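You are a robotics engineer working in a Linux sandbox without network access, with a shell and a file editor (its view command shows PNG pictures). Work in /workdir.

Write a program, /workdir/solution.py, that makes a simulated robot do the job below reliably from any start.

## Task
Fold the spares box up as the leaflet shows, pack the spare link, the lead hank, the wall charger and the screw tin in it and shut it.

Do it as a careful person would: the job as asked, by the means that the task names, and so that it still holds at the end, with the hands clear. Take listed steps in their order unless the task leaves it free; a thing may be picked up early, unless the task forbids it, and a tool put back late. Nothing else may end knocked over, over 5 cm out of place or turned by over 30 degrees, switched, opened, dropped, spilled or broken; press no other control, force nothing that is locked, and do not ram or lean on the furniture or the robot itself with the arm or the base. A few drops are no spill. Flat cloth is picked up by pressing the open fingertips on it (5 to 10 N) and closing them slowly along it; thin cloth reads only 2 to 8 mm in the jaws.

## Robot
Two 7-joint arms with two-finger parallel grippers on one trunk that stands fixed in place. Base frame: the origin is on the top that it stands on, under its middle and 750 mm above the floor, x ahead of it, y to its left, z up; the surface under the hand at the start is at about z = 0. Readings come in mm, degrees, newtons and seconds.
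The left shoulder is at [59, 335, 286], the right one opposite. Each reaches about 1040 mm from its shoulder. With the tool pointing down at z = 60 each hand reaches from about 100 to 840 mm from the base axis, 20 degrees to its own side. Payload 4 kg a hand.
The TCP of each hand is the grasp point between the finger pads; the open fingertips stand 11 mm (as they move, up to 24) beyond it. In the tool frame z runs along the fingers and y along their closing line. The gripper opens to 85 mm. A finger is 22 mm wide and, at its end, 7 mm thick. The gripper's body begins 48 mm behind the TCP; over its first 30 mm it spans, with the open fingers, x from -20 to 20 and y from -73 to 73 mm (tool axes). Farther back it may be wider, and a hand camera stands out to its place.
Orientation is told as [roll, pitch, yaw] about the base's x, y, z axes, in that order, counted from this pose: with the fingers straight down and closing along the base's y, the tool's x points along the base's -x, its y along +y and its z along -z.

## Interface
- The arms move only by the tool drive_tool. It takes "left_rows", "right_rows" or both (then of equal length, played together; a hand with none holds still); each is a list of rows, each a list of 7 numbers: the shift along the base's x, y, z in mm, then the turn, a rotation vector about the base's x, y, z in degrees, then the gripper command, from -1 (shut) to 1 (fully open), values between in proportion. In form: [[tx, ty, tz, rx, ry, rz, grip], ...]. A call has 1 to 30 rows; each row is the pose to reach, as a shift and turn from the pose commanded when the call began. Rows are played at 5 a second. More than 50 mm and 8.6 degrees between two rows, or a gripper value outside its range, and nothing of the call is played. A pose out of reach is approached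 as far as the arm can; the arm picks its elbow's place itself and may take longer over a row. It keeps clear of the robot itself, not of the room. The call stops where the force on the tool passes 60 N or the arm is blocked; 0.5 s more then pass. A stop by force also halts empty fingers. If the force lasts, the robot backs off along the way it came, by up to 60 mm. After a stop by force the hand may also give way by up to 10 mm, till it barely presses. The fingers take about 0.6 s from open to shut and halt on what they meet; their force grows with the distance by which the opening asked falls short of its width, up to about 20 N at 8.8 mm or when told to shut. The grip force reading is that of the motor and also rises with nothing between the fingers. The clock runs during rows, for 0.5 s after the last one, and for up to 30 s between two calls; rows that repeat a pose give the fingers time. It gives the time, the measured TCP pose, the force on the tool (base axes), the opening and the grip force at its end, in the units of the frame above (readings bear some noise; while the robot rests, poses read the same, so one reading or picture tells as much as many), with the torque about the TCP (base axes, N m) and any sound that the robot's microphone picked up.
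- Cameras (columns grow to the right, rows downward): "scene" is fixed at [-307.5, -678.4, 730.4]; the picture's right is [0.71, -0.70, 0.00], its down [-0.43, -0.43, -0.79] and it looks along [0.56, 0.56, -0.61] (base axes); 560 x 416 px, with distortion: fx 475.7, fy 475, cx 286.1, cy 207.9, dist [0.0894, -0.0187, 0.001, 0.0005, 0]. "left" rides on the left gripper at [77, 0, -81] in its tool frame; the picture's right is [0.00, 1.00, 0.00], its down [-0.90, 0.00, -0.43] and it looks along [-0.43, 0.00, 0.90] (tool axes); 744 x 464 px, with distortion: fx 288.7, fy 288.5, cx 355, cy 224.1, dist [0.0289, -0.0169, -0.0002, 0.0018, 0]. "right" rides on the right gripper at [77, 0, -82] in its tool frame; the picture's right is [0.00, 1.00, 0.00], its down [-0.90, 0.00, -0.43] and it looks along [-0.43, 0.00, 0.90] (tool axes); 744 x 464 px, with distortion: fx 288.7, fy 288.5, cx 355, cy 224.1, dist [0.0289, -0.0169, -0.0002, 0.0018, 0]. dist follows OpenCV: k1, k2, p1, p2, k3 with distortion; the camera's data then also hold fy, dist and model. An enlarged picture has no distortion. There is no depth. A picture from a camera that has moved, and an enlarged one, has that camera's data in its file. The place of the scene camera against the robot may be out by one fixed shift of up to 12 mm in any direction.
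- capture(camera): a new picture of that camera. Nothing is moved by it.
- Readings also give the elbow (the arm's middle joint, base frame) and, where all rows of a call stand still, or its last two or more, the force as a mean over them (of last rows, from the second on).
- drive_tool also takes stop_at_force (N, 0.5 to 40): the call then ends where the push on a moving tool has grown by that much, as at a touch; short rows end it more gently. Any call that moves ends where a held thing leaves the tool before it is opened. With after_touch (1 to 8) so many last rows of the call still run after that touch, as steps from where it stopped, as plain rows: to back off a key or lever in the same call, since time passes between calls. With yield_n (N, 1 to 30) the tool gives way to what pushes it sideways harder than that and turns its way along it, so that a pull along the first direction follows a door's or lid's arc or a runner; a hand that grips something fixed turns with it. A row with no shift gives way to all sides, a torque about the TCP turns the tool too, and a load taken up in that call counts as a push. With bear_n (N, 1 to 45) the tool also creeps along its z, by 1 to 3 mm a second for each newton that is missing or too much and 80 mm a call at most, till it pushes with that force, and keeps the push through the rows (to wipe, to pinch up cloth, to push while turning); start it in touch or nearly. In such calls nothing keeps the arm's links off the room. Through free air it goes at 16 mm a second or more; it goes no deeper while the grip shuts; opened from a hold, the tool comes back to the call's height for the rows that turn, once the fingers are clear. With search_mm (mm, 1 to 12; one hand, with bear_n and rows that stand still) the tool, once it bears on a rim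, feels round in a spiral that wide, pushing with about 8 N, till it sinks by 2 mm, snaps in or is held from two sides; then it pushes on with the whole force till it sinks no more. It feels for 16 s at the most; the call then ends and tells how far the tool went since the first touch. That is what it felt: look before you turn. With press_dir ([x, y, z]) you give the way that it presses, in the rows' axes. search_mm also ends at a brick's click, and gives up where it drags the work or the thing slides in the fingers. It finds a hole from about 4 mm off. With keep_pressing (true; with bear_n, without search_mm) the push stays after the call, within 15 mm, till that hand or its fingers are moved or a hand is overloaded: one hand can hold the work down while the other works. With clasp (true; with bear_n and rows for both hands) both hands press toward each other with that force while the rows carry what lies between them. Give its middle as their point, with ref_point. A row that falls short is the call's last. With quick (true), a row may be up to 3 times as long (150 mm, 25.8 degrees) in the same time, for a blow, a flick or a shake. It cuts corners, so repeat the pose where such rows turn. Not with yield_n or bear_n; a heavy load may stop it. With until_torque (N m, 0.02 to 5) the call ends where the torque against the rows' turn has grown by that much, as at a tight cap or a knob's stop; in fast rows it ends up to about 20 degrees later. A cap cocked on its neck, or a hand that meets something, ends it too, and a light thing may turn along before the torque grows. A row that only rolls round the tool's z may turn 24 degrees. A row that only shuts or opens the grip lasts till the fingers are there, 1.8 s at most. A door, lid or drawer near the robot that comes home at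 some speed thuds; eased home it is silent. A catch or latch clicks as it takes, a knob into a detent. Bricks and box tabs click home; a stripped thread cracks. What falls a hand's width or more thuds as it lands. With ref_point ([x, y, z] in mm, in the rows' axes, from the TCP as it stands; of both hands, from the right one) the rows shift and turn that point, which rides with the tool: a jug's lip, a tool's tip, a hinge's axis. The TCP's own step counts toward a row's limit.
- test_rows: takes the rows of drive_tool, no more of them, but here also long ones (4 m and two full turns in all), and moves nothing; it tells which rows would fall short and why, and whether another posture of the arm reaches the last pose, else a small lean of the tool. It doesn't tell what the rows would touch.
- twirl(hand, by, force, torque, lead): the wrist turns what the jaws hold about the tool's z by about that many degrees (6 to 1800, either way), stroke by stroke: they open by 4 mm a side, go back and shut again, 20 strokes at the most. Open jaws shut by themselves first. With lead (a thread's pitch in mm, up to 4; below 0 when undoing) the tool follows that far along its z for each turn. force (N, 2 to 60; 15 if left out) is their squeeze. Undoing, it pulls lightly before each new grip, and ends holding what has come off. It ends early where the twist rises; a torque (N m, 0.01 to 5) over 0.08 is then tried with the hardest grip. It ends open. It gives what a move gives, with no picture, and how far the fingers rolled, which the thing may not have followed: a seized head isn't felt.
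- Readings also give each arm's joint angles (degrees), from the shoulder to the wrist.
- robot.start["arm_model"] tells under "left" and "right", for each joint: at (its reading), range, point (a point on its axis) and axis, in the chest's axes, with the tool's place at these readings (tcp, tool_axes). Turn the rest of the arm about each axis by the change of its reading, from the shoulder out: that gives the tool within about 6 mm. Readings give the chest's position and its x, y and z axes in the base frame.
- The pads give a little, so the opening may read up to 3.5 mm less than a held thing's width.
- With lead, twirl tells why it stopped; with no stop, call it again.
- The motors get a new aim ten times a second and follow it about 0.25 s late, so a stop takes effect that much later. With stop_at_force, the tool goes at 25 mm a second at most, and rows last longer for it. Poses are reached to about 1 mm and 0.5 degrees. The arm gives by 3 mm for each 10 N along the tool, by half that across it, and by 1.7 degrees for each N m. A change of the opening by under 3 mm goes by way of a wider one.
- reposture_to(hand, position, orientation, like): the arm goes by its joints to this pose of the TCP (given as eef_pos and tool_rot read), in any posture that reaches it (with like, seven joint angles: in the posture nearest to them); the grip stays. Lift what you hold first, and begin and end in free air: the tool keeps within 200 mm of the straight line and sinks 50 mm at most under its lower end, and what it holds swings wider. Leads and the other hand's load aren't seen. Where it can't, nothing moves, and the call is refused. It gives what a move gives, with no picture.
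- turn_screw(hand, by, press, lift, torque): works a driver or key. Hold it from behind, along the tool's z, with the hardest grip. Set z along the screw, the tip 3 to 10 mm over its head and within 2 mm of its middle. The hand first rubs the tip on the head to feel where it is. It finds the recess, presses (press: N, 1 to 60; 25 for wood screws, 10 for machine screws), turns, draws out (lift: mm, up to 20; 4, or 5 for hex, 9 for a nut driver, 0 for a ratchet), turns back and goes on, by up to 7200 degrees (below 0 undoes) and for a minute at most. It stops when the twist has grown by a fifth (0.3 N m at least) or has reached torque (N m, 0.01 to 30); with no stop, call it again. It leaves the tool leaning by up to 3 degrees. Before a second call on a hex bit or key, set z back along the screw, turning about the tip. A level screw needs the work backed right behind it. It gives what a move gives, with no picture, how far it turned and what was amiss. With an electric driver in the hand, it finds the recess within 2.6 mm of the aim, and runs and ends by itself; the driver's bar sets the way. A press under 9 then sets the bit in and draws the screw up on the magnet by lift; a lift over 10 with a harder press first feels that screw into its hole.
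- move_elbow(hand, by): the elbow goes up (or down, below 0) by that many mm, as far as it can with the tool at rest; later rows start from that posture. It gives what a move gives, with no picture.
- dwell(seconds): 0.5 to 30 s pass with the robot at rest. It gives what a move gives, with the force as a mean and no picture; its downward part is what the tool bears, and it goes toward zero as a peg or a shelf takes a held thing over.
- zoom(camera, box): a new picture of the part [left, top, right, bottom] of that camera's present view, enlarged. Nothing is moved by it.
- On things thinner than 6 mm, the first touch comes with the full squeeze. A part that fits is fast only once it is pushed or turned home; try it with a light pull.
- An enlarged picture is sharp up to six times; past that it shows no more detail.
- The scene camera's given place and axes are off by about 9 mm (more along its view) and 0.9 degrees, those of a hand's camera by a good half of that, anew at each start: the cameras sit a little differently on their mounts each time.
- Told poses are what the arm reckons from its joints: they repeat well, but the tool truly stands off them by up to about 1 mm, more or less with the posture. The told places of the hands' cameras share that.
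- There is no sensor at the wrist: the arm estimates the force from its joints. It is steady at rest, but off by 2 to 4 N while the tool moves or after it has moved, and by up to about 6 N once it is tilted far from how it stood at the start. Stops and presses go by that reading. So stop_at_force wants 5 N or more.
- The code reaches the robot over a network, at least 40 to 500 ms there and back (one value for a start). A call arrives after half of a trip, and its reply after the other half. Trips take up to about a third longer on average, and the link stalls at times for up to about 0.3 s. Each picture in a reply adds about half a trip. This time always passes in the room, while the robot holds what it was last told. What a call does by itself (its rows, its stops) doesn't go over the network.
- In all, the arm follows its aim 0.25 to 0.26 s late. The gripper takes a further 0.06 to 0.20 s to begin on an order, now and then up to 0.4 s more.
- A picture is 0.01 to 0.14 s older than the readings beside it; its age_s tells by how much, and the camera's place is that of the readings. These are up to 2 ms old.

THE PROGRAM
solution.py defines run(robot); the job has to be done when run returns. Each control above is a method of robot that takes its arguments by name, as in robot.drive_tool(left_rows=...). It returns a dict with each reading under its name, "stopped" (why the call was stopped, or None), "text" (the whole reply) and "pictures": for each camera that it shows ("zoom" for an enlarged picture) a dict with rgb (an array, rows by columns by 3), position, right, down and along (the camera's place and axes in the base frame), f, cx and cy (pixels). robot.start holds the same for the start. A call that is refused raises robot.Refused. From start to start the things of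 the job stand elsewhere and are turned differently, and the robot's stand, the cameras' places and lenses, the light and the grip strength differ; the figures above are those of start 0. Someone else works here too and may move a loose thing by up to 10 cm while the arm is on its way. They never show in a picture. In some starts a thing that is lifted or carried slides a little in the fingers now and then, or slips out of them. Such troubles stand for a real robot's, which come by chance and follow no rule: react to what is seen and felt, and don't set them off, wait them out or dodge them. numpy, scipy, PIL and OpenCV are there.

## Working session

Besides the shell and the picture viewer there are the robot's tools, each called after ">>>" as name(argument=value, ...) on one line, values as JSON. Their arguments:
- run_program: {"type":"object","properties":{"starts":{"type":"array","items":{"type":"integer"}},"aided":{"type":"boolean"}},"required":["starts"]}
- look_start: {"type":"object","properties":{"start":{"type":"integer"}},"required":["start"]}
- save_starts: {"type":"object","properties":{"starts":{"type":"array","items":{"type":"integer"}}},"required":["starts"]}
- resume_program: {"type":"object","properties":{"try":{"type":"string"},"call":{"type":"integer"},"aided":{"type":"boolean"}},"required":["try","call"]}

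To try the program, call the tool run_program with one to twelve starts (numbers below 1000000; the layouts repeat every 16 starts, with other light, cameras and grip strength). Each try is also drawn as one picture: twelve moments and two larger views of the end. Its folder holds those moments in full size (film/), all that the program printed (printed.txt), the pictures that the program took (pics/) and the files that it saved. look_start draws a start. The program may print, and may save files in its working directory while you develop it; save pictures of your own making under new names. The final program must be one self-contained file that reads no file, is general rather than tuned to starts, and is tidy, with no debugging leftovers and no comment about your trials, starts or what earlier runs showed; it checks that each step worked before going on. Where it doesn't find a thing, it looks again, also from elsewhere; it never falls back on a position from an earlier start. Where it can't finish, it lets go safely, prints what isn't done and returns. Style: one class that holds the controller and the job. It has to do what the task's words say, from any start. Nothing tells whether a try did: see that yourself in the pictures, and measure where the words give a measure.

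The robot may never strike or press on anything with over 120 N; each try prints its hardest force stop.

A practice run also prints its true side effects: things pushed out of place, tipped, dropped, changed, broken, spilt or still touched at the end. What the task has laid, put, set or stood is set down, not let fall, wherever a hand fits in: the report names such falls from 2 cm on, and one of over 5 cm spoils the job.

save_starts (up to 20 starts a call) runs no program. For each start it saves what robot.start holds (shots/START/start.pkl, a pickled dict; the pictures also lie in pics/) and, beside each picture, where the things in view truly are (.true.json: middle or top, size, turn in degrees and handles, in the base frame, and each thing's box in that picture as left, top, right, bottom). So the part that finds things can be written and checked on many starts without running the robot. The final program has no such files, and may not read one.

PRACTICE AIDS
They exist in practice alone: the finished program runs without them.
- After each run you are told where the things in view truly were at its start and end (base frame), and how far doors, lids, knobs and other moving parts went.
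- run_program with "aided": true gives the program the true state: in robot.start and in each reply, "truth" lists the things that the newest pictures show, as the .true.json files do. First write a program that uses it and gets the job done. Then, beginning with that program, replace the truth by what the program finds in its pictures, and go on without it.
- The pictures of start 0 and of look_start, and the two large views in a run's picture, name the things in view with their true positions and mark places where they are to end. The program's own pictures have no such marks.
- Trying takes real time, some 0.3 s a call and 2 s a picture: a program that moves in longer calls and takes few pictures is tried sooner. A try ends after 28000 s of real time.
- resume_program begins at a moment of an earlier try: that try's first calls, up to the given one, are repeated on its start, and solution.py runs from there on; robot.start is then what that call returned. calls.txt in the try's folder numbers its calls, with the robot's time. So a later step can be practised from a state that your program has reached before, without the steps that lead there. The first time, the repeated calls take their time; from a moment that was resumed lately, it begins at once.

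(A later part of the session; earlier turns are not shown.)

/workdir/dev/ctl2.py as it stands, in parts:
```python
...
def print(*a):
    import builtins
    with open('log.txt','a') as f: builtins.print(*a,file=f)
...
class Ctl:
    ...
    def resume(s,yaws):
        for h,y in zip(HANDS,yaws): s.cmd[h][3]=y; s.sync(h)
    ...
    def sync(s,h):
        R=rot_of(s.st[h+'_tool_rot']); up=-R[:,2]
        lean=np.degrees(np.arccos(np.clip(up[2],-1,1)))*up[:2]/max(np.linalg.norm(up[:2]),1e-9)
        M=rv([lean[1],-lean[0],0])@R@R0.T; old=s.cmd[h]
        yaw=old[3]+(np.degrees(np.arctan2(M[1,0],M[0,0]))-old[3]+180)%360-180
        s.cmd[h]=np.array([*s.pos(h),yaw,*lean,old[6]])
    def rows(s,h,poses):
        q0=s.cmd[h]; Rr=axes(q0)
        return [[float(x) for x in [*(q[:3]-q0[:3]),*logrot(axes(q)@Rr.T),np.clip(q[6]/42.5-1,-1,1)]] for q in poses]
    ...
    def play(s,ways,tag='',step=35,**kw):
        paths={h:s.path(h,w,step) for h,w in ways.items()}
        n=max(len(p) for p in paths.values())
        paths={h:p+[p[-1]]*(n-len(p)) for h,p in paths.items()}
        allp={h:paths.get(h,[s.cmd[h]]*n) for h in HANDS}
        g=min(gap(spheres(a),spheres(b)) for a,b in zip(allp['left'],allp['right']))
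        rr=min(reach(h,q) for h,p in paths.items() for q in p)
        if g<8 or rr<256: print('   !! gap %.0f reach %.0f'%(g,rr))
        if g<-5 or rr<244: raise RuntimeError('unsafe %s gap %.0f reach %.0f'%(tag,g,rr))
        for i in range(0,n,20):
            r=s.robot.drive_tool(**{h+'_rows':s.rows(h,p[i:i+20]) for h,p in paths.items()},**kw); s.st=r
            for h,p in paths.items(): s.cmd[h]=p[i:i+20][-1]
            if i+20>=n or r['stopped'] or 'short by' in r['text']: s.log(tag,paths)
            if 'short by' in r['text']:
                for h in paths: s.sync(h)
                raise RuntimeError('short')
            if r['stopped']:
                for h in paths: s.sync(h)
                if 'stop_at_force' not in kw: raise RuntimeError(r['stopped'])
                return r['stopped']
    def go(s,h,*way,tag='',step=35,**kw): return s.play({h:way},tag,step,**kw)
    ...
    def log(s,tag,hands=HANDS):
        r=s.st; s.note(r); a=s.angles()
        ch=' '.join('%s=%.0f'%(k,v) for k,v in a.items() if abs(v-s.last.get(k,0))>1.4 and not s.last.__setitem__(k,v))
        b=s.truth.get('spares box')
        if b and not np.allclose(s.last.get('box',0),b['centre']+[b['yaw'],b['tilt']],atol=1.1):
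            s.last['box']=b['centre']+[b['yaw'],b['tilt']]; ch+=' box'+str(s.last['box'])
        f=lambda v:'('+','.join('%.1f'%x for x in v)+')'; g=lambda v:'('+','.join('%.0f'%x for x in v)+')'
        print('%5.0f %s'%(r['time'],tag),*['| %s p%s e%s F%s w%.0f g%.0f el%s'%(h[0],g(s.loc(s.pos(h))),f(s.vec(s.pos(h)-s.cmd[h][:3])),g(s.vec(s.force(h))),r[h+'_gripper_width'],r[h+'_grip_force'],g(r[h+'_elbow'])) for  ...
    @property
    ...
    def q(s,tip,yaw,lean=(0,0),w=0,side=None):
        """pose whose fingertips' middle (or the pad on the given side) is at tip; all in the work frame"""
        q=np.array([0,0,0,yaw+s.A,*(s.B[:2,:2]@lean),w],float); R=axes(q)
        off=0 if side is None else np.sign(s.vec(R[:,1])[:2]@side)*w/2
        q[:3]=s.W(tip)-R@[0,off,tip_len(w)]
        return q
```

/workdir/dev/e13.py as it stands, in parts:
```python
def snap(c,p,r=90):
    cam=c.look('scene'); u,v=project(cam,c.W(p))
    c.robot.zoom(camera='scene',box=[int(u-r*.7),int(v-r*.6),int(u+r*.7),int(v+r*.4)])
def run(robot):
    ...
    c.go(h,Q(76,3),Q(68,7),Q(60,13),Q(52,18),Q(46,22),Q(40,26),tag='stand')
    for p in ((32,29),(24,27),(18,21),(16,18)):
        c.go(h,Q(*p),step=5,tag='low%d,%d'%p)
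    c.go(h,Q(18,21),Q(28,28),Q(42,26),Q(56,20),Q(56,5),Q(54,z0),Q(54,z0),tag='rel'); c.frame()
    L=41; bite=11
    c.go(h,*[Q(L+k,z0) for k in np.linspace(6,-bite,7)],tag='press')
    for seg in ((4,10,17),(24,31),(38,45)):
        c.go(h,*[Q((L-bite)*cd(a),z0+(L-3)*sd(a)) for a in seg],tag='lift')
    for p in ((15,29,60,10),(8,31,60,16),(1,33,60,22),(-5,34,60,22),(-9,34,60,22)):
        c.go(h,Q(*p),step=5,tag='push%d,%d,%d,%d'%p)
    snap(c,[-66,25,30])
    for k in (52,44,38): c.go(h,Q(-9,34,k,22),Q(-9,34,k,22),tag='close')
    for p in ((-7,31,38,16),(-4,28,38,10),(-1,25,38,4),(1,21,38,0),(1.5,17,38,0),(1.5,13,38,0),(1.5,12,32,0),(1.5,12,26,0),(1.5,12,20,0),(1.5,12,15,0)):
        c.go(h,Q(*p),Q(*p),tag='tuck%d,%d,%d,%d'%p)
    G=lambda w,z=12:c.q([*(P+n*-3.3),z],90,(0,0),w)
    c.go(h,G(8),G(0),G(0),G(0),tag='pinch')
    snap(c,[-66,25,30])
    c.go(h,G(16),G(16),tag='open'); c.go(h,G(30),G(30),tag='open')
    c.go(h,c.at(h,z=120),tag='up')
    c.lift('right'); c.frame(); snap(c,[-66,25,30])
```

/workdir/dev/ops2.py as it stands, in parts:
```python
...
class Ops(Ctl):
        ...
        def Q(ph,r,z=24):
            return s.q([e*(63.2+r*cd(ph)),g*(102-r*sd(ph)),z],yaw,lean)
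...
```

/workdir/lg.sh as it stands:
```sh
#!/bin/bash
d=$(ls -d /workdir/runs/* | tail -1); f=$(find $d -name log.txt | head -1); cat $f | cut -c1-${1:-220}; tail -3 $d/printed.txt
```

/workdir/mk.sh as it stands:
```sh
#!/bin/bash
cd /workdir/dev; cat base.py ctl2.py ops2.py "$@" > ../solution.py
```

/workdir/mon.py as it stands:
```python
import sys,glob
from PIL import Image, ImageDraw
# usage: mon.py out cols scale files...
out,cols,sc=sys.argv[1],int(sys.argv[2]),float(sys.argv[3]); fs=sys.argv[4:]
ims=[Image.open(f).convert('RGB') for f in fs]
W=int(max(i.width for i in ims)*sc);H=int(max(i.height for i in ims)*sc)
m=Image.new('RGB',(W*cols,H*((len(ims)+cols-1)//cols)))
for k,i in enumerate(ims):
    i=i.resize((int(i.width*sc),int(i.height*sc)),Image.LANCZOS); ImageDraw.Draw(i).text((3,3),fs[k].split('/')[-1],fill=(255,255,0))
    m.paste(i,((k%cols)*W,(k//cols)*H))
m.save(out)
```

View /tmp/m.png

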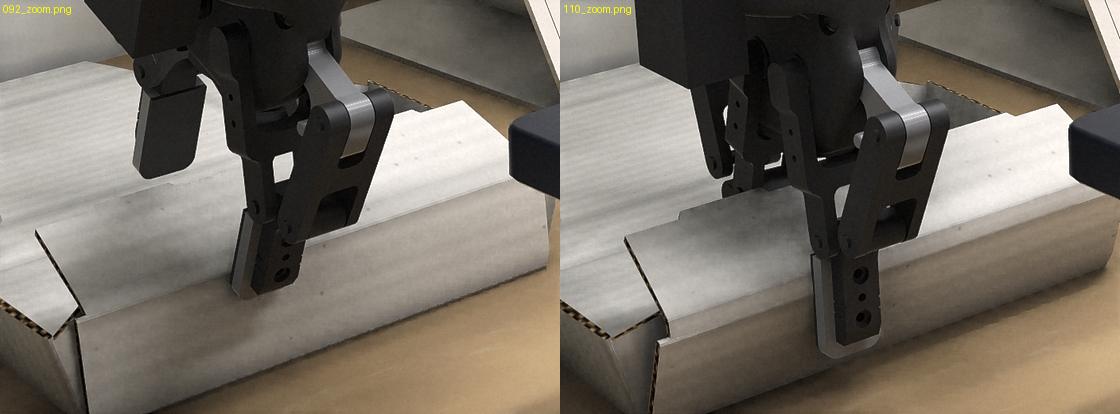

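```bash
cd /workdir; python3 - <<'EOF'
s=open('dev/e13.py').read()
a=s.index("    for p in ((15,29,60,10)"); b=s.index("    G=lambda")
s=s[:a]+'''    for p in ((15,31,60,10),(8,35,60,16),(1,39,60,22),(-5,41,60,24),(-9,42,60,24)):
        c.go(h,Q(*p),step=5,tag='push%d,%d,%d,%d'%p)
    for k in (50,42,34): c.go(h,Q(-9,42,k,24),Q(-9,42,k,24),tag='close')
    snap(c,[-66,25,30])
    for p in ((-6,42,34,17),(-2,41,34,10),(2,38,34,3),(3,33,34,0),(3,27,34,0),(3,21,34,0),(3,16,30,0),(2,12,26,0),(1.5,10,20,0),(1.5,10,15,0)):
        c.go(h,Q(*p),Q(*p),tag='tuck%d,%d,%d,%d'%p)
'''+s[b:]
open('dev/e13.py','w').write(s)
EOF
./mk.sh e13.py
```

```text
(no output)
```

>>> resume_program(try="032_start9", call=47, aided=true)

```text
start 9: the program crashed; ended at 147 s after 35 calls; force stops 0; side effects: spares is still touched; spares front is still touched; spares inner is still touched; picture: runs/034_start9/film.png
truly, at the start (base frame, mm): spares box middle [200.0, -16.0, 2.0], turned -96.0 degrees; spare link middle [132.0, 222.0, 8.0], turned 3.0 degrees; spares box inside top [201.0, -16.0, 3.0], turned -96.0 degrees; lead hank middle [270.0, 171.0, 11.0], turned -3.0 degrees; wall charger middle [55.0, -198.0, 11.0], turned -120.0 degrees; screw tin middle [130.0, -263.0, 9.0], turned -68.0 degrees; box leaflet middle [368.0, -372.0, 133.0], turned -87.0 degrees; spares box right lid wing middle [357.0, -139.0, 2.0], turned to 0.0 degrees (shut 90.0, open 0.0); spares box left lid wing middle [379.0, 72.0, 2.0], turned to 0.0 degrees (shut 90.0, open 0.0); spares box left back ear middle [296.0, 90.0, 2.0], turned to 0.0 degrees (shut 90.0, open 0.0); spares box right back ear middle [272.0, -140.0, 2.0], turned to 0.0 degrees (shut 90.0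, open 0.0); spares box lid flap middle [441.0, -41.0, 2.0], turned to 0.0 degrees (shut 90.0, open 0.0); spares box lid middle [365.0, -33.0, 2.0], turned to -0.0 degrees (shut 90.0, open 0.0); spares box back wall middle [285.0, -25.0, 2.0], turned to -0.0 degrees (shut 90.0, open 0.0); spares box left side middle [212.0, 99.0, 2.0], turned to 0.0 degrees (shut 90.0, open 0.0); spares box right side middle [188.0, -131.0, 2.0], turned to 0.0 degrees (shut 90.0, open 0.0)
truly, at the end (base frame, mm): spares box middle [226.0, 32.0, 2.0], turned -91.0 degrees; spare link middle [217.0, 210.0, 8.0], turned 2.0 degrees; spares box inside top [228.0, 32.0, 3.0], turned -91.0 degrees; lead hank middle [270.0, 171.0, 11.0], turned -3.0 degrees; wall charger middle [55.0, -198.0, 11.0], turned -120.0 degrees; screw tin middle [130.0, -263.0, 9.0], turned -68.0 degrees; spares box wall top middle [161.0, 34.0, 41.0], turned to 69.8 degrees (shut 90.0, open 0.0); spares box inner wall middle [175.0, 33.0, 27.0], turned to 77.2 degrees (shut 90.0, open 0.0); spares box front wall middle [158.0, 34.0, 21.0], turned to 86.9 degrees (shut 90.0, open 0.0); spares box left front ear middle [164.0, 108.0, 22.0], turned to 89.1 degrees (shut 90.0, open 0.0); spares box right side middle [224.0, -66.0, 21.0], turned to 86.2 degrees (shut 90.0, open 0.0); spares box right back ear middle [294.0, -46.0, 22.0], turned to 71.8 degrees (shut 90.0, open 0.0); spares box right front ear middle [161.0, -41.0, 22.0], turned to 89.1 degrees (shut 90.0, open 0.0); spares box back wall middle [312.0, 30.0, 2.0], turned to 0.1 degrees (shut 90.0, open 0.0); spares box left side middle [228.0, 130.0, 21.0], turned to 86.2 degrees (shut 90.0, open 0.0); spares box left back ear middle [298.0, 108.0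, 22.0], turned to 70.4 degrees (shut 90.0, open 0.0)
truly, parts that move: spares box right lid wing turns from 90 (shut) to 0 (open) degrees: 0 at the start, 0 to 0 on the way, 0 at the end; spares box left lid wing turns from 90 (shut) to 0 (open) degrees: 0 at the start, 0 to 0 on the way, 0 at the end; spares box left back ear turns from 90 (shut) to 0 (open) degrees: 0 at the start, 0 to 70.5 on the way, 70.4 at the end; spares box right back ear turns from 90 (shut) to 0 (open) degrees: 0 at the start, 0 to 71.8 on the way, 71.8 at the end; spares box lid flap turns from 90 (shut) to 0 (open) degrees: 0 at the start, 0 to 0 on the way, 0 at the end; spares box lid turns from 90 (shut) to 0 (open) degrees: -0 at the start, -0.1 to -0 on the way, -0.1 at the end; spares box back wall turns from 90 (shut) to 0 (open) degrees: -0 at the start, -0 to 0.3 on the way, 0.1 at the end; spares box left side turns from 90 (shut) to 0 (open) degrees: 0 at the start, 0 to 86.2 on the way, 86.2 at the end
Traceback (most recent call last):
  File "solution.py", line 214, in run
    c.go(h,Q(*p),Q(*p),tag='tuck%d,%d,%d,%d'%p)
    ~~~~^^^^^^^^^^^^^^^^^^^^^^^^^^^^^^^^^^^^^^^
  File "solution.py", line 98, in go
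    def go(s,h,*way,tag='',step=35,**kw): return s.play({h:way},tag,step,**kw)
                                                 ~~~~~~^^^^^^^^^^^^^^^^^^^^^^^
  File "solution.py", line 96, in play
    if 'stop_at_force' not in kw: raise RuntimeError(r['stopped'])
                                  ^^^^^^^^^^^^^^^^^^^^^^^^^^^^^^^^
RuntimeError: stopped in row 2 (left hand): the held thing left the tool; the commanded pose is now the measured one
```

```bash
cd /workdir; ./lg.sh | tail -32
```

```text
   !! gap 7 reach 286
  119 low18,21 | l p(-59,32,42) e(-2.7,0.3,0.1) F(-8,0,5) w62 g4 el(167,153,652)  >> h3=29 eLF=89 h1=12 h2=109 SR=75 eRF=89 SL=76
  120 low16,18 | l p(-57,32,40) e(-2.5,0.0,0.3) F(-7,-1,5) w61 g4 el(167,149,651)  >> eLF=91 h1=9 h2=118 eRF=91
   !! gap 8 reach 273
  122 rel | l p(-93,32,20) e(-0.3,0.2,-0.0) F(-0,-0,6) w61 g1 el(124,112,640)  >> h2=59 h3=20 h1=6 eLF=70 eRF=72
frame [224.6  31.8   0. ] -0.88 1 5
  124 press | l p(-75,32,20) e(-6.4,-0.1,-0.2) F(-14,0,3) w62 g8 el(145,117,639)  >> h2=80
  126 lift | l p(-72,32,30) e(-5.4,0.4,-1.7) F(-12,-0,-2) w62 g5 el(152,132,645)  >> h1=20 h2=71
  127 lift | l p(-68,33,39) e(-4.1,0.7,-1.5) F(-9,2,-1) w62 g5 el(158,144,651)  >> h1=33 h2=67
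   !! gap 8 reach 284
  128 lift | l p(-63,33,45) e(-3.1,0.5,-2.0) F(-7,1,-1) w61 g4 el(164,155,654)  >> h2=60 h1=47 eLF=72 SL=74
  129 push15,31,60,10 | l p(-58,32,53) e(-2.7,0.3,-1.6) F(-6,2,-2) w61 g2 el(123,151,661)  >> h1=60 eLF=77 SR=72 eRF=77 SL=71
  130 push8,35,60,16 | l p(-52,33,60) e(-1.2,0.5,-1.5) F(-5,1,-5) w61 g2 el(85,145,663)  >> h2=55 h1=73 eLF=84 eRF=84
  132 push1,39,60,22 | l p(-48,32,67) e(-1.0,0.3,-1.0) F(-5,1,-4) w61 g2 el(50,139,660)  >> h2=49 h1=84 eLF=97 eRF=96
  133 push-5,41,60,24 | l p(-43,32,69) e(-0.8,-0.1,-1.9) F(-6,2,-4) w61 g3 el(42,136,659)  >> h3=18 h2=46 h1=92 eLF=109 eRF=109
  134 push-9,42,60,24 | l p(-39,32,71) e(-1.0,-0.4,-0.5) F(-5,1,1) w61 g2 el(45,139,660)  >> h1=95 eLF=113 SR=73 eRF=112 SL=73
  135 close | l p(-44,31,72) e(-0.7,-0.6,0.1) F(-3,2,3) w50 g2 el(42,140,661)  >> h3=17
  136 close | l p(-48,31,72) e(-1.0,-0.6,0.6) F(-2,1,3) w43 g1 el(40,139,660)  >> h2=48 eLF=111 eRF=110
  137 close | l p(-52,31,70) e(-0.7,-0.8,0.2) F(-2,2,4) w34 g1 el(38,138,660)  >> SR=75 SL=74
  139 tuck-6,42,34,17 | l p(-51,31,70) e(-0.0,-0.8,0.5) F(-1,1,2) w34 g0 el(84,154,667)  >> h3=24 h2=50 h1=92 eLF=109 eRF=109
  140 tuck-2,41,34,10 | l p(-51,31,69) e(1.0,-0.9,2.4) F(2,1,8) w34 g1 el(133,172,669)  >> h3=32 h1=89 eLF=106 eRF=106
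  141 tuck2,38,34,3 | l p(-49,31,67) e(3.7,-1.0,5.3) F(5,1,15) w35 g4 el(176,187,664)  >> h3=46 h2=44 SL=76
  142 tuck3,33,34,0 | l p(-46,31,63) e(6.1,-1.0,6.7) F(8,3,20) w35 g6 el(196,191,659)  >> h3=56 h2=38 h1=93 eLF=110 SR=78 eRF=110 SL=78
  144 tuck3,27,34,0 | l p(-47,31,61) e(5.6,-1.0,10.7) F(7,5,30) w36 g9 el(194,187,658)  >> h3=60 SL=80
  145 tuck3,21,34,0 | l p(-48,31,58) e(4.8,-1.1,14.2) F(4,4,41) w36 g10 el(191,183,658)  >> h3=69 h2=32 SR=80
   !! gap 8 reach 294
  146 tuck3,16,30,0 | l p(-50,31,56) e(4.9,-1.3,16.7) F(5,6,48) w33 g15 el(190,180,657)  >> h3=87 h2=22 eLF=104 eRF=104 SL=81
   !! gap 8 reach 293
  147 tuck2,12,26,0 | l p(-55,32,36) e(1.0,-0.0,0.6) F(0,-0,2) w29 g1 el(199,159,644) stopped in row 2 (left hand): the held thing left the tool; the commanded pose is now the measured one >> h2=70 h3=78 h1=87 eLF=89 SR=
    if 'stop_at_force' not in kw: raise RuntimeError(r['stopped'])
                                  ^^^^^^^^^^^^^^^^^^^^^^^^^^^^^^^^
RuntimeError: stopped in row 2 (left hand): the held thing left the tool; the commanded pose is now the measured one
```

```bash
cd /workdir; python3 - <<'EOF'
s=open('dev/ctl2.py').read()
a=s.index("        for i in range(0,n,20):"); b=s.index("    def go(s,h")
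s=s[:a]+'''        i=0
        while i<n:
            r=s.robot.drive_tool(**{h+'_rows':s.rows(h,p[i:i+20]) for h,p in paths.items()},**kw); s.st=r
            if r['stopped'] and 'held thing left' in r['stopped'] and not s.carrying:
                k=int(r['stopped'].split('row ')[1].split()[0]); s.log(tag+'*',paths)
                for h in paths: s.sync(h)
                i+=max(k-1,0); continue
            for h,p in paths.items(): s.cmd[h]=p[i:i+20][-1]
            if i+20>=n or r['stopped'] or 'short by' in r['text']: s.log(tag,paths)
            if 'short by' in r['text']:
                for h in paths: s.sync(h)
                raise RuntimeError('short')
            if r['stopped']:
                for h in paths: s.sync(h)
                if 'stop_at_force' not in kw: raise RuntimeError(r['stopped'])
                return r['stopped']
            i+=20
    carrying=False
'''+s[b:]
s=s.replace("r['stopped'] or '',*[l","(r['stopped'] or '')[:60],*[l").replace("if g<8 or rr<256","if g<3 or rr<256").replace(" el%s'%"," '%").replace(",g(r[h+'_elbow'])) for",") for")
open('dev/ctl2.py','w').write(s)
s=open('dev/e13.py').read()
a=s.index("    snap(c,[-66,25,30])\n    for p in ((-6,42"); b=s.index("    G=lambda")
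s=s[:a]+'''    I=lambda x,z,w,l=0:c.q([*(P+n*x),z],90,n*l,w,-n)
    for p in ((-40,51,34,12),(-40,46,34,0),(-40,44,40),(-40,42,46),(-38,36,44),(-36,29,42),(-33,22,39),(-29,16,34),(-24,12,28),(-19,10,22),(-14,10,16)):
        c.go(h,I(*p),I(*p),tag='tuck%s'%str(p))
'''+s[b:]
open('dev/e13.py','w').write(s)
EOF
./mk.sh e13.py
```

```text
(no output)
```

>>> resume_program(try="032_start9", call=47, aided=true)

```text
start 9: the program ran to its end; ended at 161 s after 46 calls; force stops 0; side effects: none; picture: runs/035_start9/film.png
truly, at the start (base frame, mm): spares box middle [200.0, -16.0, 2.0], turned -96.0 degrees; spare link middle [132.0, 222.0, 8.0], turned 3.0 degrees; spares box inside top [201.0, -16.0, 3.0], turned -96.0 degrees; lead hank middle [270.0, 171.0, 11.0], turned -3.0 degrees; wall charger middle [55.0, -198.0, 11.0], turned -120.0 degrees; screw tin middle [130.0, -263.0, 9.0], turned -68.0 degrees; box leaflet middle [368.0, -372.0, 133.0], turned -87.0 degrees; spares box right lid wing middle [357.0, -139.0, 2.0], turned to 0.0 degrees (shut 90.0, open 0.0); spares box left lid wing middle [379.0, 72.0, 2.0], turned to 0.0 degrees (shut 90.0, open 0.0); spares box left back ear middle [296.0, 90.0, 2.0], turned to 0.0 degrees (shut 90.0, open 0.0); spares box right back ear middle [272.0, -140.0, 2.0], turned to 0.0 degrees (shut 90.0, open 0.0); spares box lid flap middle [441.0, -41.0, 2.0], turned to 0.0 degrees (shut 90.0, open 0.0); spares box lid middle [365.0, -33.0, 2.0], turned to -0.0 degrees (shut 90.0, open 0.0); spares box back wall middle [285.0, -25.0, 2.0], turned to -0.0 degrees (shut 90.0, open 0.0); spares box left side middle [212.0, 99.0, 2.0], turned to 0.0 degrees (shut 90.0, open 0.0); spares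 box right side middle [188.0, -131.0, 2.0], turned to 0.0 degrees (shut 90.0, open 0.0)
truly, at the end (base frame, mm): spares box middle [225.0, 32.0, 2.0], turned -91.0 degrees; spare link middle [217.0, 210.0, 8.0], turned 2.0 degrees; spares box inside top [226.0, 32.0, 3.0], turned -91.0 degrees; lead hank middle [270.0, 171.0, 11.0], turned -3.0 degrees; wall charger middle [55.0, -198.0, 11.0], turned -120.0 degrees; screw tin middle [130.0, -263.0, 9.0], turned -68.0 degrees; spares box wall top middle [161.0, 34.0, 40.0], turned to 79.4 degrees (shut 90.0, open 0.0); spares box inner wall middle [165.0, 34.0, 22.0], turned to 99.3 degrees (shut 90.0, open 0.0); spares box front wall middle [158.0, 34.0, 21.0], turned to 89.3 degrees (shut 90.0, open 0.0); spares box left front ear middle [163.0, 107.0, 21.0], turned to 89.5 degrees (shut 90.0, open 0.0); spares box right side middle [223.0, -65.0, 21.0], turned to 88.1 degrees (shut 90.0, open 0.0); spares box right back ear middle [293.0, -46.0, 21.0], turned to 71.8 degrees (shut 90.0, open 0.0); spares box right front ear middle [160.0, -40.0, 21.0], turned to 89.5 degrees (shut 90.0, open 0.0); spares box left side middle [227.0, 129.0, 21.0], turned to 88.1 degrees (shut 90.0, open 0.0); spares box back wall middle [310.0, 31.0, 2.0], turned to 0.0 degrees (shut 90.0, open 0.0); spares box left back ear middle [297.0, 107.0, 21.0], turned to 70.4 degrees (shut 90.0, open 0.0)
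truly, parts that move: spares box right lid wing turns from 90 (shut) to 0 (open) degrees: 0 at the start, 0 to 0 on the way, 0 at the end; spares box left lid wing turns from 90 (shut) to 0 (open) degrees: 0 at the start, 0 to 0 on the way, 0 at the end; spares box left back ear turns from 90 (shut) to 0 (open) degrees: 0 at the start, 0 to 70.5 on the way, 70.4 at the end; spares box right back ear turns from 90 (shut) to 0 (open) degrees: 0 at the start, 0 to 71.8 on the way, 71.8 at the end; spares box lid flap turns from 90 (shut) to 0 (open) degrees: 0 at the start, 0 to 0 on the way, 0 at the end; spares box lid turns from 90 (shut) to 0 (open) degrees: -0 at the start, -0.1 to -0 on the way, -0.1 at the end; spares box back wall turns from 90 (shut) to 0 (open) degrees: -0 at the start, -0 to 0.3 on the way, 0 at the end; spares box left side turns from 90 (shut) to 0 (open) degrees: 0 at the start, 0 to 88.1 on the way, 88.1 at the end
```

```bash
cd /workdir; ./lg.sh | tail -26
```

```text
  129 push15,31,60,10 | l p(-57,32,54) e(-2.1,0.5,-1.4) F(-6,1,-2) w61 g2   >> h1=61 eLF=77 SR=71 eRF=78 SL=70 box[226.0, 32.0, 1.0, -91.0, 0]
  130 push8,35,60,16 | l p(-52,32,60) e(-1.0,0.4,-1.8) F(-5,2,-4) w61 g2   >> h2=54 h1=74 eLF=86 eRF=85
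  131 push1,39,60,22 | l p(-48,32,66) e(-1.3,-0.4,-1.4) F(-5,2,-4) w61 g2   >> h2=49 h1=84 eLF=97 eRF=97
  132 push-5,41,60,24 | l p(-44,31,69) e(-1.8,-0.5,-1.2) F(-6,1,-2) w61 g3   >> h3=18 h2=46 h1=91 eLF=107 eRF=106
  133 push-9,42,60,24 | l p(-40,31,71) e(-1.7,-0.5,-0.6) F(-6,2,0) w61 g3   >> h1=95 eLF=112 SR=73 eRF=112 SL=72
  134 close | l p(-44,32,72) e(-0.9,-0.3,0.3) F(-3,3,1) w50 g2   >> 
  136 close | l p(-48,32,71) e(-0.6,-0.4,0.3) F(-2,3,2) w43 g2   >> 
  137 close | l p(-52,31,71) e(-0.4,-0.6,0.4) F(-2,3,4) w34 g1   >> h2=48 SR=75 SL=74
  138 tuck(-40, 51, 34, 12) | l p(-47,31,71) e(0.6,-0.5,0.4) F(-2,1,2) w34 g0   >> h3=24
  140 tuck(-40, 46, 34, 0) | l p(-42,31,71) e(1.3,-0.7,1.7) F(-1,0,8) w34 g1   >> h3=32 h2=47 SR=77 eLF=115 eRF=114 SL=76
  141 tuck(-40, 44, 40) | l p(-45,31,69) e(1.3,-0.8,2.3) F(1,0,9) w40 g1   >> h3=34
  142 tuck(-40, 42, 46) | l p(-48,31,66) e(2.0,-1.1,2.7) F(2,-0,10) w47 g2   >> h2=48
  143 tuck(-38, 36, 44) | l p(-48,31,63) e(2.6,-0.9,5.3) F(2,2,17) w45 g4   >> h3=45 h2=44 SR=78 SL=78
  145 tuck(-36, 29, 42) | l p(-46,31,60) e(5.9,-1.1,8.6) F(6,4,26) w45 g8   >> h3=53 h2=41
  146 tuck(-33, 22, 39) | l p(-46,31,58) e(7.1,-0.9,13.4) F(10,6,36) w42 g12   >> h3=64 h2=35 eLF=112 SR=80 eRF=112 SL=80
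  147 tuck(-29, 16, 34) | l p(-48,31,56) e(6.2,-0.9,17.1) F(7,7,48) w38 g14   >> h3=76 h2=29 h1=93 eLF=109 SR=82 eRF=109 SL=82
  148 tuck(-24, 12, 28) | l p(-51,31,54) e(5.8,-1.0,18.7) F(8,7,53) w34 g21   >> h3=95 h2=18 eLF=104 eRF=103
  150 tuck(-19, 10, 22)* | l p(-57,31,34) e(-0.8,-0.5,-1.7) F(1,-0,2) w23 g1  stopped in row 2 (left hand): the held thing left the tool;  >> h2=78 h3=78 h1=88 eLF=89 SR=87 eRF=89 SL=87
  151 tuck(-19, 10, 22) | l p(-58,32,35) e(0.2,-0.1,0.5) F(3,-2,2) w22 g2   >> h2=80
  152 tuck(-14, 10, 16) | l p(-61,32,34) e(-0.1,-0.1,-0.1) F(3,-2,0) w18 g6   >> h2=83 h3=81 box[224.0, 33.0, 2.0, -91.0, 0]
  154 pinch | l p(-63,32,36) e(-0.2,0.1,-0.5) F(-2,0,-2) w9 g38   >> h2=72 h3=108 h1=90
  157 open | l p(-63,32,37) e(0.0,-0.2,0.3) F(-1,-1,0) w16 g0   >> h2=78 h3=101
  158 open | l p(-63,32,35) e(0.0,0.1,-0.2) F(-0,-1,1) w30 g0   >> 
  159 up | l p(-63,32,120) e(-0.1,0.4,-0.4) F(-1,1,-1) w30 g0   >> h3=100 h2=79
  160 up | r p(8,-32,114) e(3.1,1.6,13.8) F(-0,-1,2) w0 g28   >> 
frame [224.8  32.4   0. ] -1.22 1 5
```

```bash
cd /workdir; tail -22 runs/035*/calls.txt | cut -c1-200; python3 mon.py /tmp/m.png 2 1.0 $(ls runs/035*/pics/*zoom*.png)
```

```text
72 136.8 s drive_tool
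73 138.2 s drive_tool
74 139.6 s drive_tool
75 140.7 s drive_tool
76 141.8 s drive_tool
77 143.0 s drive_tool
78 144.6 s drive_tool
79 145.7 s drive_tool
80 147.4 s drive_tool
81 148.5 s drive_tool
82 149.8 s drive_tool
83 151.3 s drive_tool
84 152.4 s drive_tool
85 154.3 s drive_tool
86 154.6 s capture
87 154.9 s zoom
88 156.6 s drive_tool
89 157.9 s drive_tool
90 159.2 s drive_tool
91 160.5 s drive_tool
92 160.8 s capture
93 161.1 s zoom
```

View /tmp/m.png

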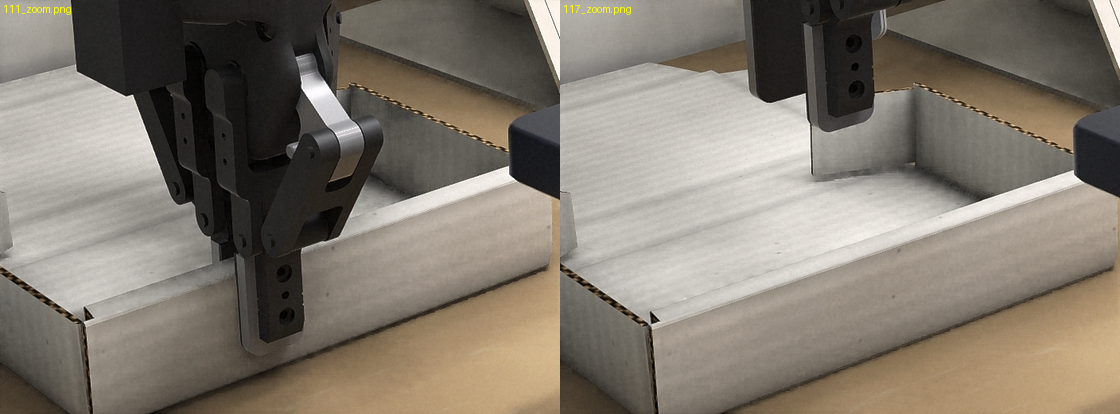

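```bash
cd /workdir; cat > dev/e14.py <<'EOF'
def run(robot):
    c=Ops(robot); c.resume((90,-135)); c.cmd['right'][6]=0; c.O=np.array([224.8,32.4,0]); c.A=-1.2
    print(list(c.st.keys())); print(c.st['text'][:1500])
    h='left'; n=np.array([-1.,0]); P=np.array([-66.6,32])
    G=lambda w,z=10,x=-3.3:c.q([*(P+n*x),z],90,(0,0),w)
    c.go(h,G(8),G(0),G(0),G(0),tag='pinch'); print(c.st['text'][:300], c.st.get('sound'))
    c.go(h,G(0,7),G(0,5),G(0,5),tag='pinch down'); print(c.st['text'][:300], c.st.get('sound'))
    c.go(h,G(16),G(16),tag='open'); c.go(h,G(30),G(30),tag='open')
    c.go(h,G(30,55),G(0,55),G(0,55),G(0,55),tag='up')
    for z in (42,39,36,33,50): c.go(h,G(0,z),G(0,z),tag='top%d'%z); print(c.st['text'][:100], c.st.get('sound'))
EOF
./mk.sh e14.py
```

```text
(no output)
```

>>> resume_program(try="035_start9", call=83, aided=true)

```text
start 9: the program ran to its end; ended at 165 s after 10 calls; force stops 0; side effects: spares is still touched; picture: runs/036_start9/film.png
truly, at the start (base frame, mm): spares box middle [200.0, -16.0, 2.0], turned -96.0 degrees; spare link middle [132.0, 222.0, 8.0], turned 3.0 degrees; spares box inside top [201.0, -16.0, 3.0], turned -96.0 degrees; lead hank middle [270.0, 171.0, 11.0], turned -3.0 degrees; wall charger middle [55.0, -198.0, 11.0], turned -120.0 degrees; screw tin middle [130.0, -263.0, 9.0], turned -68.0 degrees; box leaflet middle [368.0, -372.0, 133.0], turned -87.0 degrees; spares box right lid wing middle [357.0, -139.0, 2.0], turned to 0.0 degrees (shut 90.0, open 0.0); spares box left lid wing middle [379.0, 72.0, 2.0], turned to 0.0 degrees (shut 90.0, open 0.0); spares box left back ear middle [296.0, 90.0, 2.0], turned to 0.0 degrees (shut 90.0, open 0.0); spares box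 right back ear middle [272.0, -140.0, 2.0], turned to 0.0 degrees (shut 90.0, open 0.0); spares box lid flap middle [441.0, -41.0, 2.0], turned to 0.0 degrees (shut 90.0, open 0.0); spares box lid middle [365.0, -33.0, 2.0], turned to -0.0 degrees (shut 90.0, open 0.0); spares box back wall middle [285.0, -25.0, 2.0], turned to -0.0 degrees (shut 90.0, open 0.0); spares box left side middle [212.0, 99.0, 2.0], turned to 0.0 degrees (shut 90.0, open 0.0); spares box right side middle [188.0, -131.0, 2.0], turned to 0.0 degrees (shut 90.0, open 0.0)
truly, at the end (base frame, mm): spares box middle [224.0, 33.0, 2.0], turned -91.0 degrees; spare link middle [217.0, 210.0, 8.0], turned 2.0 degrees; spares box inside top [225.0, 33.0, 3.0], turned -91.0 degrees; lead hank middle [270.0, 171.0, 11.0], turned -3.0 degrees; wall charger middle [55.0, -198.0, 11.0], turned -120.0 degrees; screw tin middle [130.0, -263.0, 9.0], turned -68.0 degrees; spares box wall top middle [160.0, 34.0, 40.0], turned to 86.6 degrees (shut 90.0, open 0.0); spares box inner wall middle [164.0, 34.0, 21.0], turned to 92.3 degrees (shut 90.0, open 0.0); spares box front wall middle [157.0, 34.0, 21.0], turned to 89.2 degrees (shut 90.0, open 0.0); spares box right side middle [222.0, -64.0, 21.0], turned to 88.6 degrees (shut 90.0, open 0.0); spares box left front ear middle [162.0, 108.0, 21.0], turned to 89.4 degrees (shut 90.0, open 0.0); spares box right back ear middle [292.0, -45.0, 21.0], turned to 71.7 degrees (shut 90.0, open 0.0); spares box right front ear middle [159.0, -39.0, 21.0], turned to 89.4 degrees (shut 90.0, open 0.0); spares box back wall middle [309.0, 31.0, 2.0], turned to 0.0 degrees (shut 90.0, open 0.0); spares box left side middle [226.0, 130.0, 21.0], turned to 88.6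 degrees (shut 90.0, open 0.0); spares box left back ear middle [296.0, 108.0, 21.0], turned to 70.3 degrees (shut 90.0, open 0.0)
truly, parts that move: spares box right lid wing turns from 90 (shut) to 0 (open) degrees: 0 at the start, 0 to 0 on the way, 0 at the end; spares box left lid wing turns from 90 (shut) to 0 (open) degrees: 0 at the start, 0 to 0 on the way, 0 at the end; spares box left back ear turns from 90 (shut) to 0 (open) degrees: 0 at the start, 0 to 70.5 on the way, 70.3 at the end; spares box right back ear turns from 90 (shut) to 0 (open) degrees: 0 at the start, 0 to 71.8 on the way, 71.7 at the end; spares box lid flap turns from 90 (shut) to 0 (open) degrees: 0 at the start, 0 to 0 on the way, 0 at the end; spares box lid turns from 90 (shut) to 0 (open) degrees: -0 at the start, -0.1 to -0 on the way, -0.1 at the end; spares box back wall turns from 90 (shut) to 0 (open) degrees: -0 at the start, -0 to 0.3 on the way, 0 at the end; spares box left side turns from 90 (shut) to 0 (open) degrees: 0 at the start, 0 to 88.6 on the way, 88.6 at the end
```

```bash
cd /workdir; ./lg.sh 700
```

```text
['stopped', 'text', 'time', 'left_eef_pos', 'left_tool_rot', 'left_wrist_force', 'left_wrist_torque', 'left_gripper_width', 'left_grip_force', 'left_joint angles', 'left_elbow', 'right_eef_pos', 'right_tool_rot', 'right_wrist_force', 'right_wrist_torque', 'right_gripper_width', 'right_grip_force', 'right_joint angles', 'right_elbow', "left joints allow a turn about the tool's z of", 'chest position', 'chest axes', 'truth', 'pictures', 'arm_model']
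time: 151.3
left_eef_pos: [167.2, 64.5, 34.7]
left_tool_rot: [-0.2, 0.0, 88.6]
left_wrist_force: [2.6, -2.0, 1.9]
left_wrist_torque: [0.22, -0.06, 0.01]
left_gripper_width: 22.4
left_grip_force: 0.9
left_joint angles: [52.5, 32.3, -20.5, 135.5, 38.9, 17.6, -16.1]
left_elbow: [199.9, 157.0, 643.0]
right_eef_pos: [231.7, -1.1, 27.6]
right_tool_rot: [-17.0, -5.7, -134.0]
right_wrist_force: [-1.9, -0.6, 5.0]
right_wrist_torque: [-0.03, -0.31, -0.14]
right_gripper_width: 0.0
right_grip_force: 28.5
right_joint angles: [32.6, 41.7, -21.7, 117.8, -6.6, 27.4, 1.4]
right_elbow: [296.9, -185.0, 602.1]
left joints allow a turn about the tool's z of: [230.0, -270.0]
chest position: [-0.0, -0.1, 285.7]
chest axes: [[1.0, 0.0, 0.0], [0.0, 1.0, 0.0], [0.0, 0.0, 1.0]]
  153 pinch | l p(-65,32,35) e(-1.5,-0.0,0.7) F(-1,1,3) w9 g40   >> h2=72 h3=109 h1=90 eLF=90 SR=88 eRB=72 eRF=90 SL=88 eLB=70 box[223.0, 33.0, 2.0, -91.0, 0]
time: 153.0
left_eef_pos: [160.7, 65.7, 34.8]
left_tool_rot: [0.3, 0.1, 89.0]
left_wrist_force: [-1.0, 1.0, 3.0]
left_mean force: [-0.86, -0.6, 2.76]
left_wrist_torque: [-0.35, 0.06, -0.04]
left_gripper_width: 9.1
left_grip_force: 39.9
left_joint angles: [52.8, 32.2, -20.8, 136.0, 38.4, 17.1, -16.7] None
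  154 pinch down | l p(-64,32,35) e(-1.2,-0.2,5.5) F(-4,1,22) w9 g40   >> 
time: 154.3
left_eef_pos: [161.0, 65.5, 34.6]
left_tool_rot: [0.4, 0.1, 88.9]
left_wrist_force: [-4.1, 1.0, 22.1]
left_wrist_torque: [0.54, 0.17, -0.04]
left_gripper_width: 9.1
left_grip_force: 39.7
left_joint angles: [52.7, 32.3, -20.8, 135.9, 38.4, 17.2, -16.6]
left_elbow: [200.0, 156.0, 642.9]
ri None
  156 open | l p(-64,32,33) e(-0.3,0.2,-1.0) F(-1,-0,-1) w16 g0   >> h2=77 h3=102
  157 open | l p(-64,32,33) e(-0.3,0.1,-0.3) F(-1,-0,-1) w30 g0   >> 
  159 up | l p(-64,32,78) e(-0.3,-0.0,-0.7) F(-1,0,0) w0 g31   >> h2=79 h3=100
  160 top42 | l p(-64,32,66) e(-1.1,-0.1,-0.4) F(-2,0,1) w0 g31   >> 
time: 160.4
left_eef_pos: [161.1, 65.6, 65.7]
left_tool_rot: [0.3, 0.0, 89.0]
left_wrist_force: [-1. None
  162 top39 | l p(-64,32,65) e(-0.7,-0.1,1.8) F(-2,0,8) w0 g30   heard: click, click >> h2=81 h3=97
time: 161.6
left_eef_pos: [161.5, 65.6, 64.9]
left_tool_rot: [0.2, 0.1, 88.9]
left_wrist_force: [-2. None
  163 top36 | l p(-64,32,65) e(-0.7,-0.1,4.6) F(-2,2,17) w0 g30   >> 
time: 162.7
left_eef_pos: [161.5, 65.6, 64.7]
left_tool_rot: [0.2, 0.0, 88.9]
left_wrist_force: [-2. None
  164 top33 | l p(-64,32,64) e(-0.6,-0.3,6.9) F(-2,3,24) w0 g30   >> h2=86 h3=93
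time: 163.9
left_eef_pos: [161.6, 65.4, 64.0]
left_tool_rot: [0.1, 0.0, 88.9]
left_wrist_force: [-2. None
  165 top50 | l p(-64,32,73) e(-0.5,-0.4,-0.7) F(-2,0,-0) w0 g31   >> 
time: 165.0
left_eef_pos: [161.7, 65.3, 73.4]
left_tool_rot: [0.3, 0.1, 88.9]
left_wrist_force: [-1. None
```

```bash
cd /workdir; cat /tmp/lay.py | head -50; python3 /tmp/lay.py; ls -la /tmp/*.png | tail -5
```

```text
import json,glob,numpy as np,cv2
tp=json.load(open('dev/true_pose.json'))
half=[(-149,70),(-146,90),(-104.5,97),(-112,99),(-112,122),(-92.5,132.5),(89.5,134),(109,123.5),(109,100),(111,92),(144,120),(209,120),(220,92),(227.5,87),(257,80)]
out=np.array(half+[(u,-v) for u,v in half[::-1]])
ims=[]
for k in range(16):
    T={}
    for f in glob.glob(f'shots/{k}/pics/*.true.json'):
        for t in json.load(open(f))['things']: T[t['name']]=t
    im=np.full((480,420,3),255,np.uint8)
    px=lambda P:np.round(np.stack([(300-np.asarray(P)[...,1])*0.6+30,(520-np.asarray(P)[...,0])*0.6],-1)).astype(np.int32)
    x,y,a=tp[str(k)]; c,s=np.cos(np.radians(a)),np.sin(np.radians(a))
    cv2.polylines(im,[px(out@np.array([[c,s],[-s,c]])+[x,y])],True,(0,0,0))
    for n,t in T.items():
        if n.startswith('spares box') or 'size' not in t: continue
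        c,s=np.cos(np.radians(t['yaw'])),np.sin(np.radians(t['yaw']))
        q=np.array([[1,1],[1,-1],[-1,-1],[-1,1]])*np.array(t['size'][:2])/2
        P=q@np.array([[c,s],[-s,c]])+t['centre'][:2]
        cv2.polylines(im,[px(P)],True,(0,0,200) if 'leaf' in n else (200,0,0))
        if 'leaf' in n: print(k,np.round([x,y,a]),np.round(P).tolist())
    for q in ((0,0),(60,330),(60,-330)): cv2.circle(im,tuple(int(v) for v in px(q)),27,(0,120,0))
    for yy in (-200,-100,0,100,200): cv2.line(im,tuple(int(v) for v in px((490,yy))),tuple(int(v) for v in px((-100,yy))),(220,220,220))
    for xx in (0,100,200,300,400,490): cv2.line(im,tuple(int(v) for v in px((xx,340))),tuple(int(v) for v in px((xx,-340))),(220,220,220))
    cv2.putText(im,str(k),(5,20),0,0.7,(0,0,0),2)
    ims.append(im[:400])
cv2.imwrite('/tmp/a.png',np.vstack([np.hstack(ims[i:i+4]) for i in range(0,16,4)]))
0 [169.  -8.   4.] [[445.0, -636.0], [252.0, -632.0], [259.0, -212.0], [452.0, -216.0]]
1 [195.  44.  -0.] [[429.0, -518.0], [236.0, -512.0], [251.0, -92.0], [444.0, -98.0]]
4 [197.  -7. -12.] [[482.0, -604.0], [291.0, -630.0], [232.0, -214.0], [423.0, -188.0]]
5 [164. -36.   4.] [[462.0, -581.0], [269.0, -587.0], [254.0, -167.0], [447.0, -161.0]]
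6 [188. -25.  11.] [[420.0, -621.0], [227.0, -617.0], [234.0, -197.0], [427.0, -201.0]]
7 [188.   3.  10.] [[454.0, -618.0], [262.0, -618.0], [262.0, -198.0], [454.0, -198.0]]
8 [165. -33.   9.] [[478.0, -572.0], [287.0, -606.0], [214.0, -192.0], [405.0, -158.0]]
9 [200. -16.  -6.] [[475.0, -577.0], [283.0, -587.0], [261.0, -167.0], [453.0, -157.0]]
11 [146.  15.   7.] [[444.0, -616.0], [252.0, -606.0], [274.0, -186.0], [466.0, -196.0]]
12 [139. -44.  -1.] [[450.0, -609.0], [257.0, -613.0], [250.0, -193.0], [443.0, -189.0]]
13 [190. -43.  20.] [[407.0, -629.0], [214.0, -623.0], [229.0, -203.0], [422.0, -209.0]]
15 [132. -29.  -4.] [[461.0, -613.0], [268.0, -609.0], [275.0, -189.0], [468.0, -193.0]]
-rw-r--r-- 1 agent agent  197044 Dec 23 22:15 /tmp/a.png
-rw-r--r-- 1 agent agent 2558106 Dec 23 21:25 /tmp/b.png
-rw-r--r-- 1 agent agent  625496 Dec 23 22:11 /tmp/m.png
-rw-r--r-- 1 agent agent 1849704 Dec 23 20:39 /tmp/m0.png
-rw-r--r-- 1 agent agent 1742174 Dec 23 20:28 /tmp/m1.png
```

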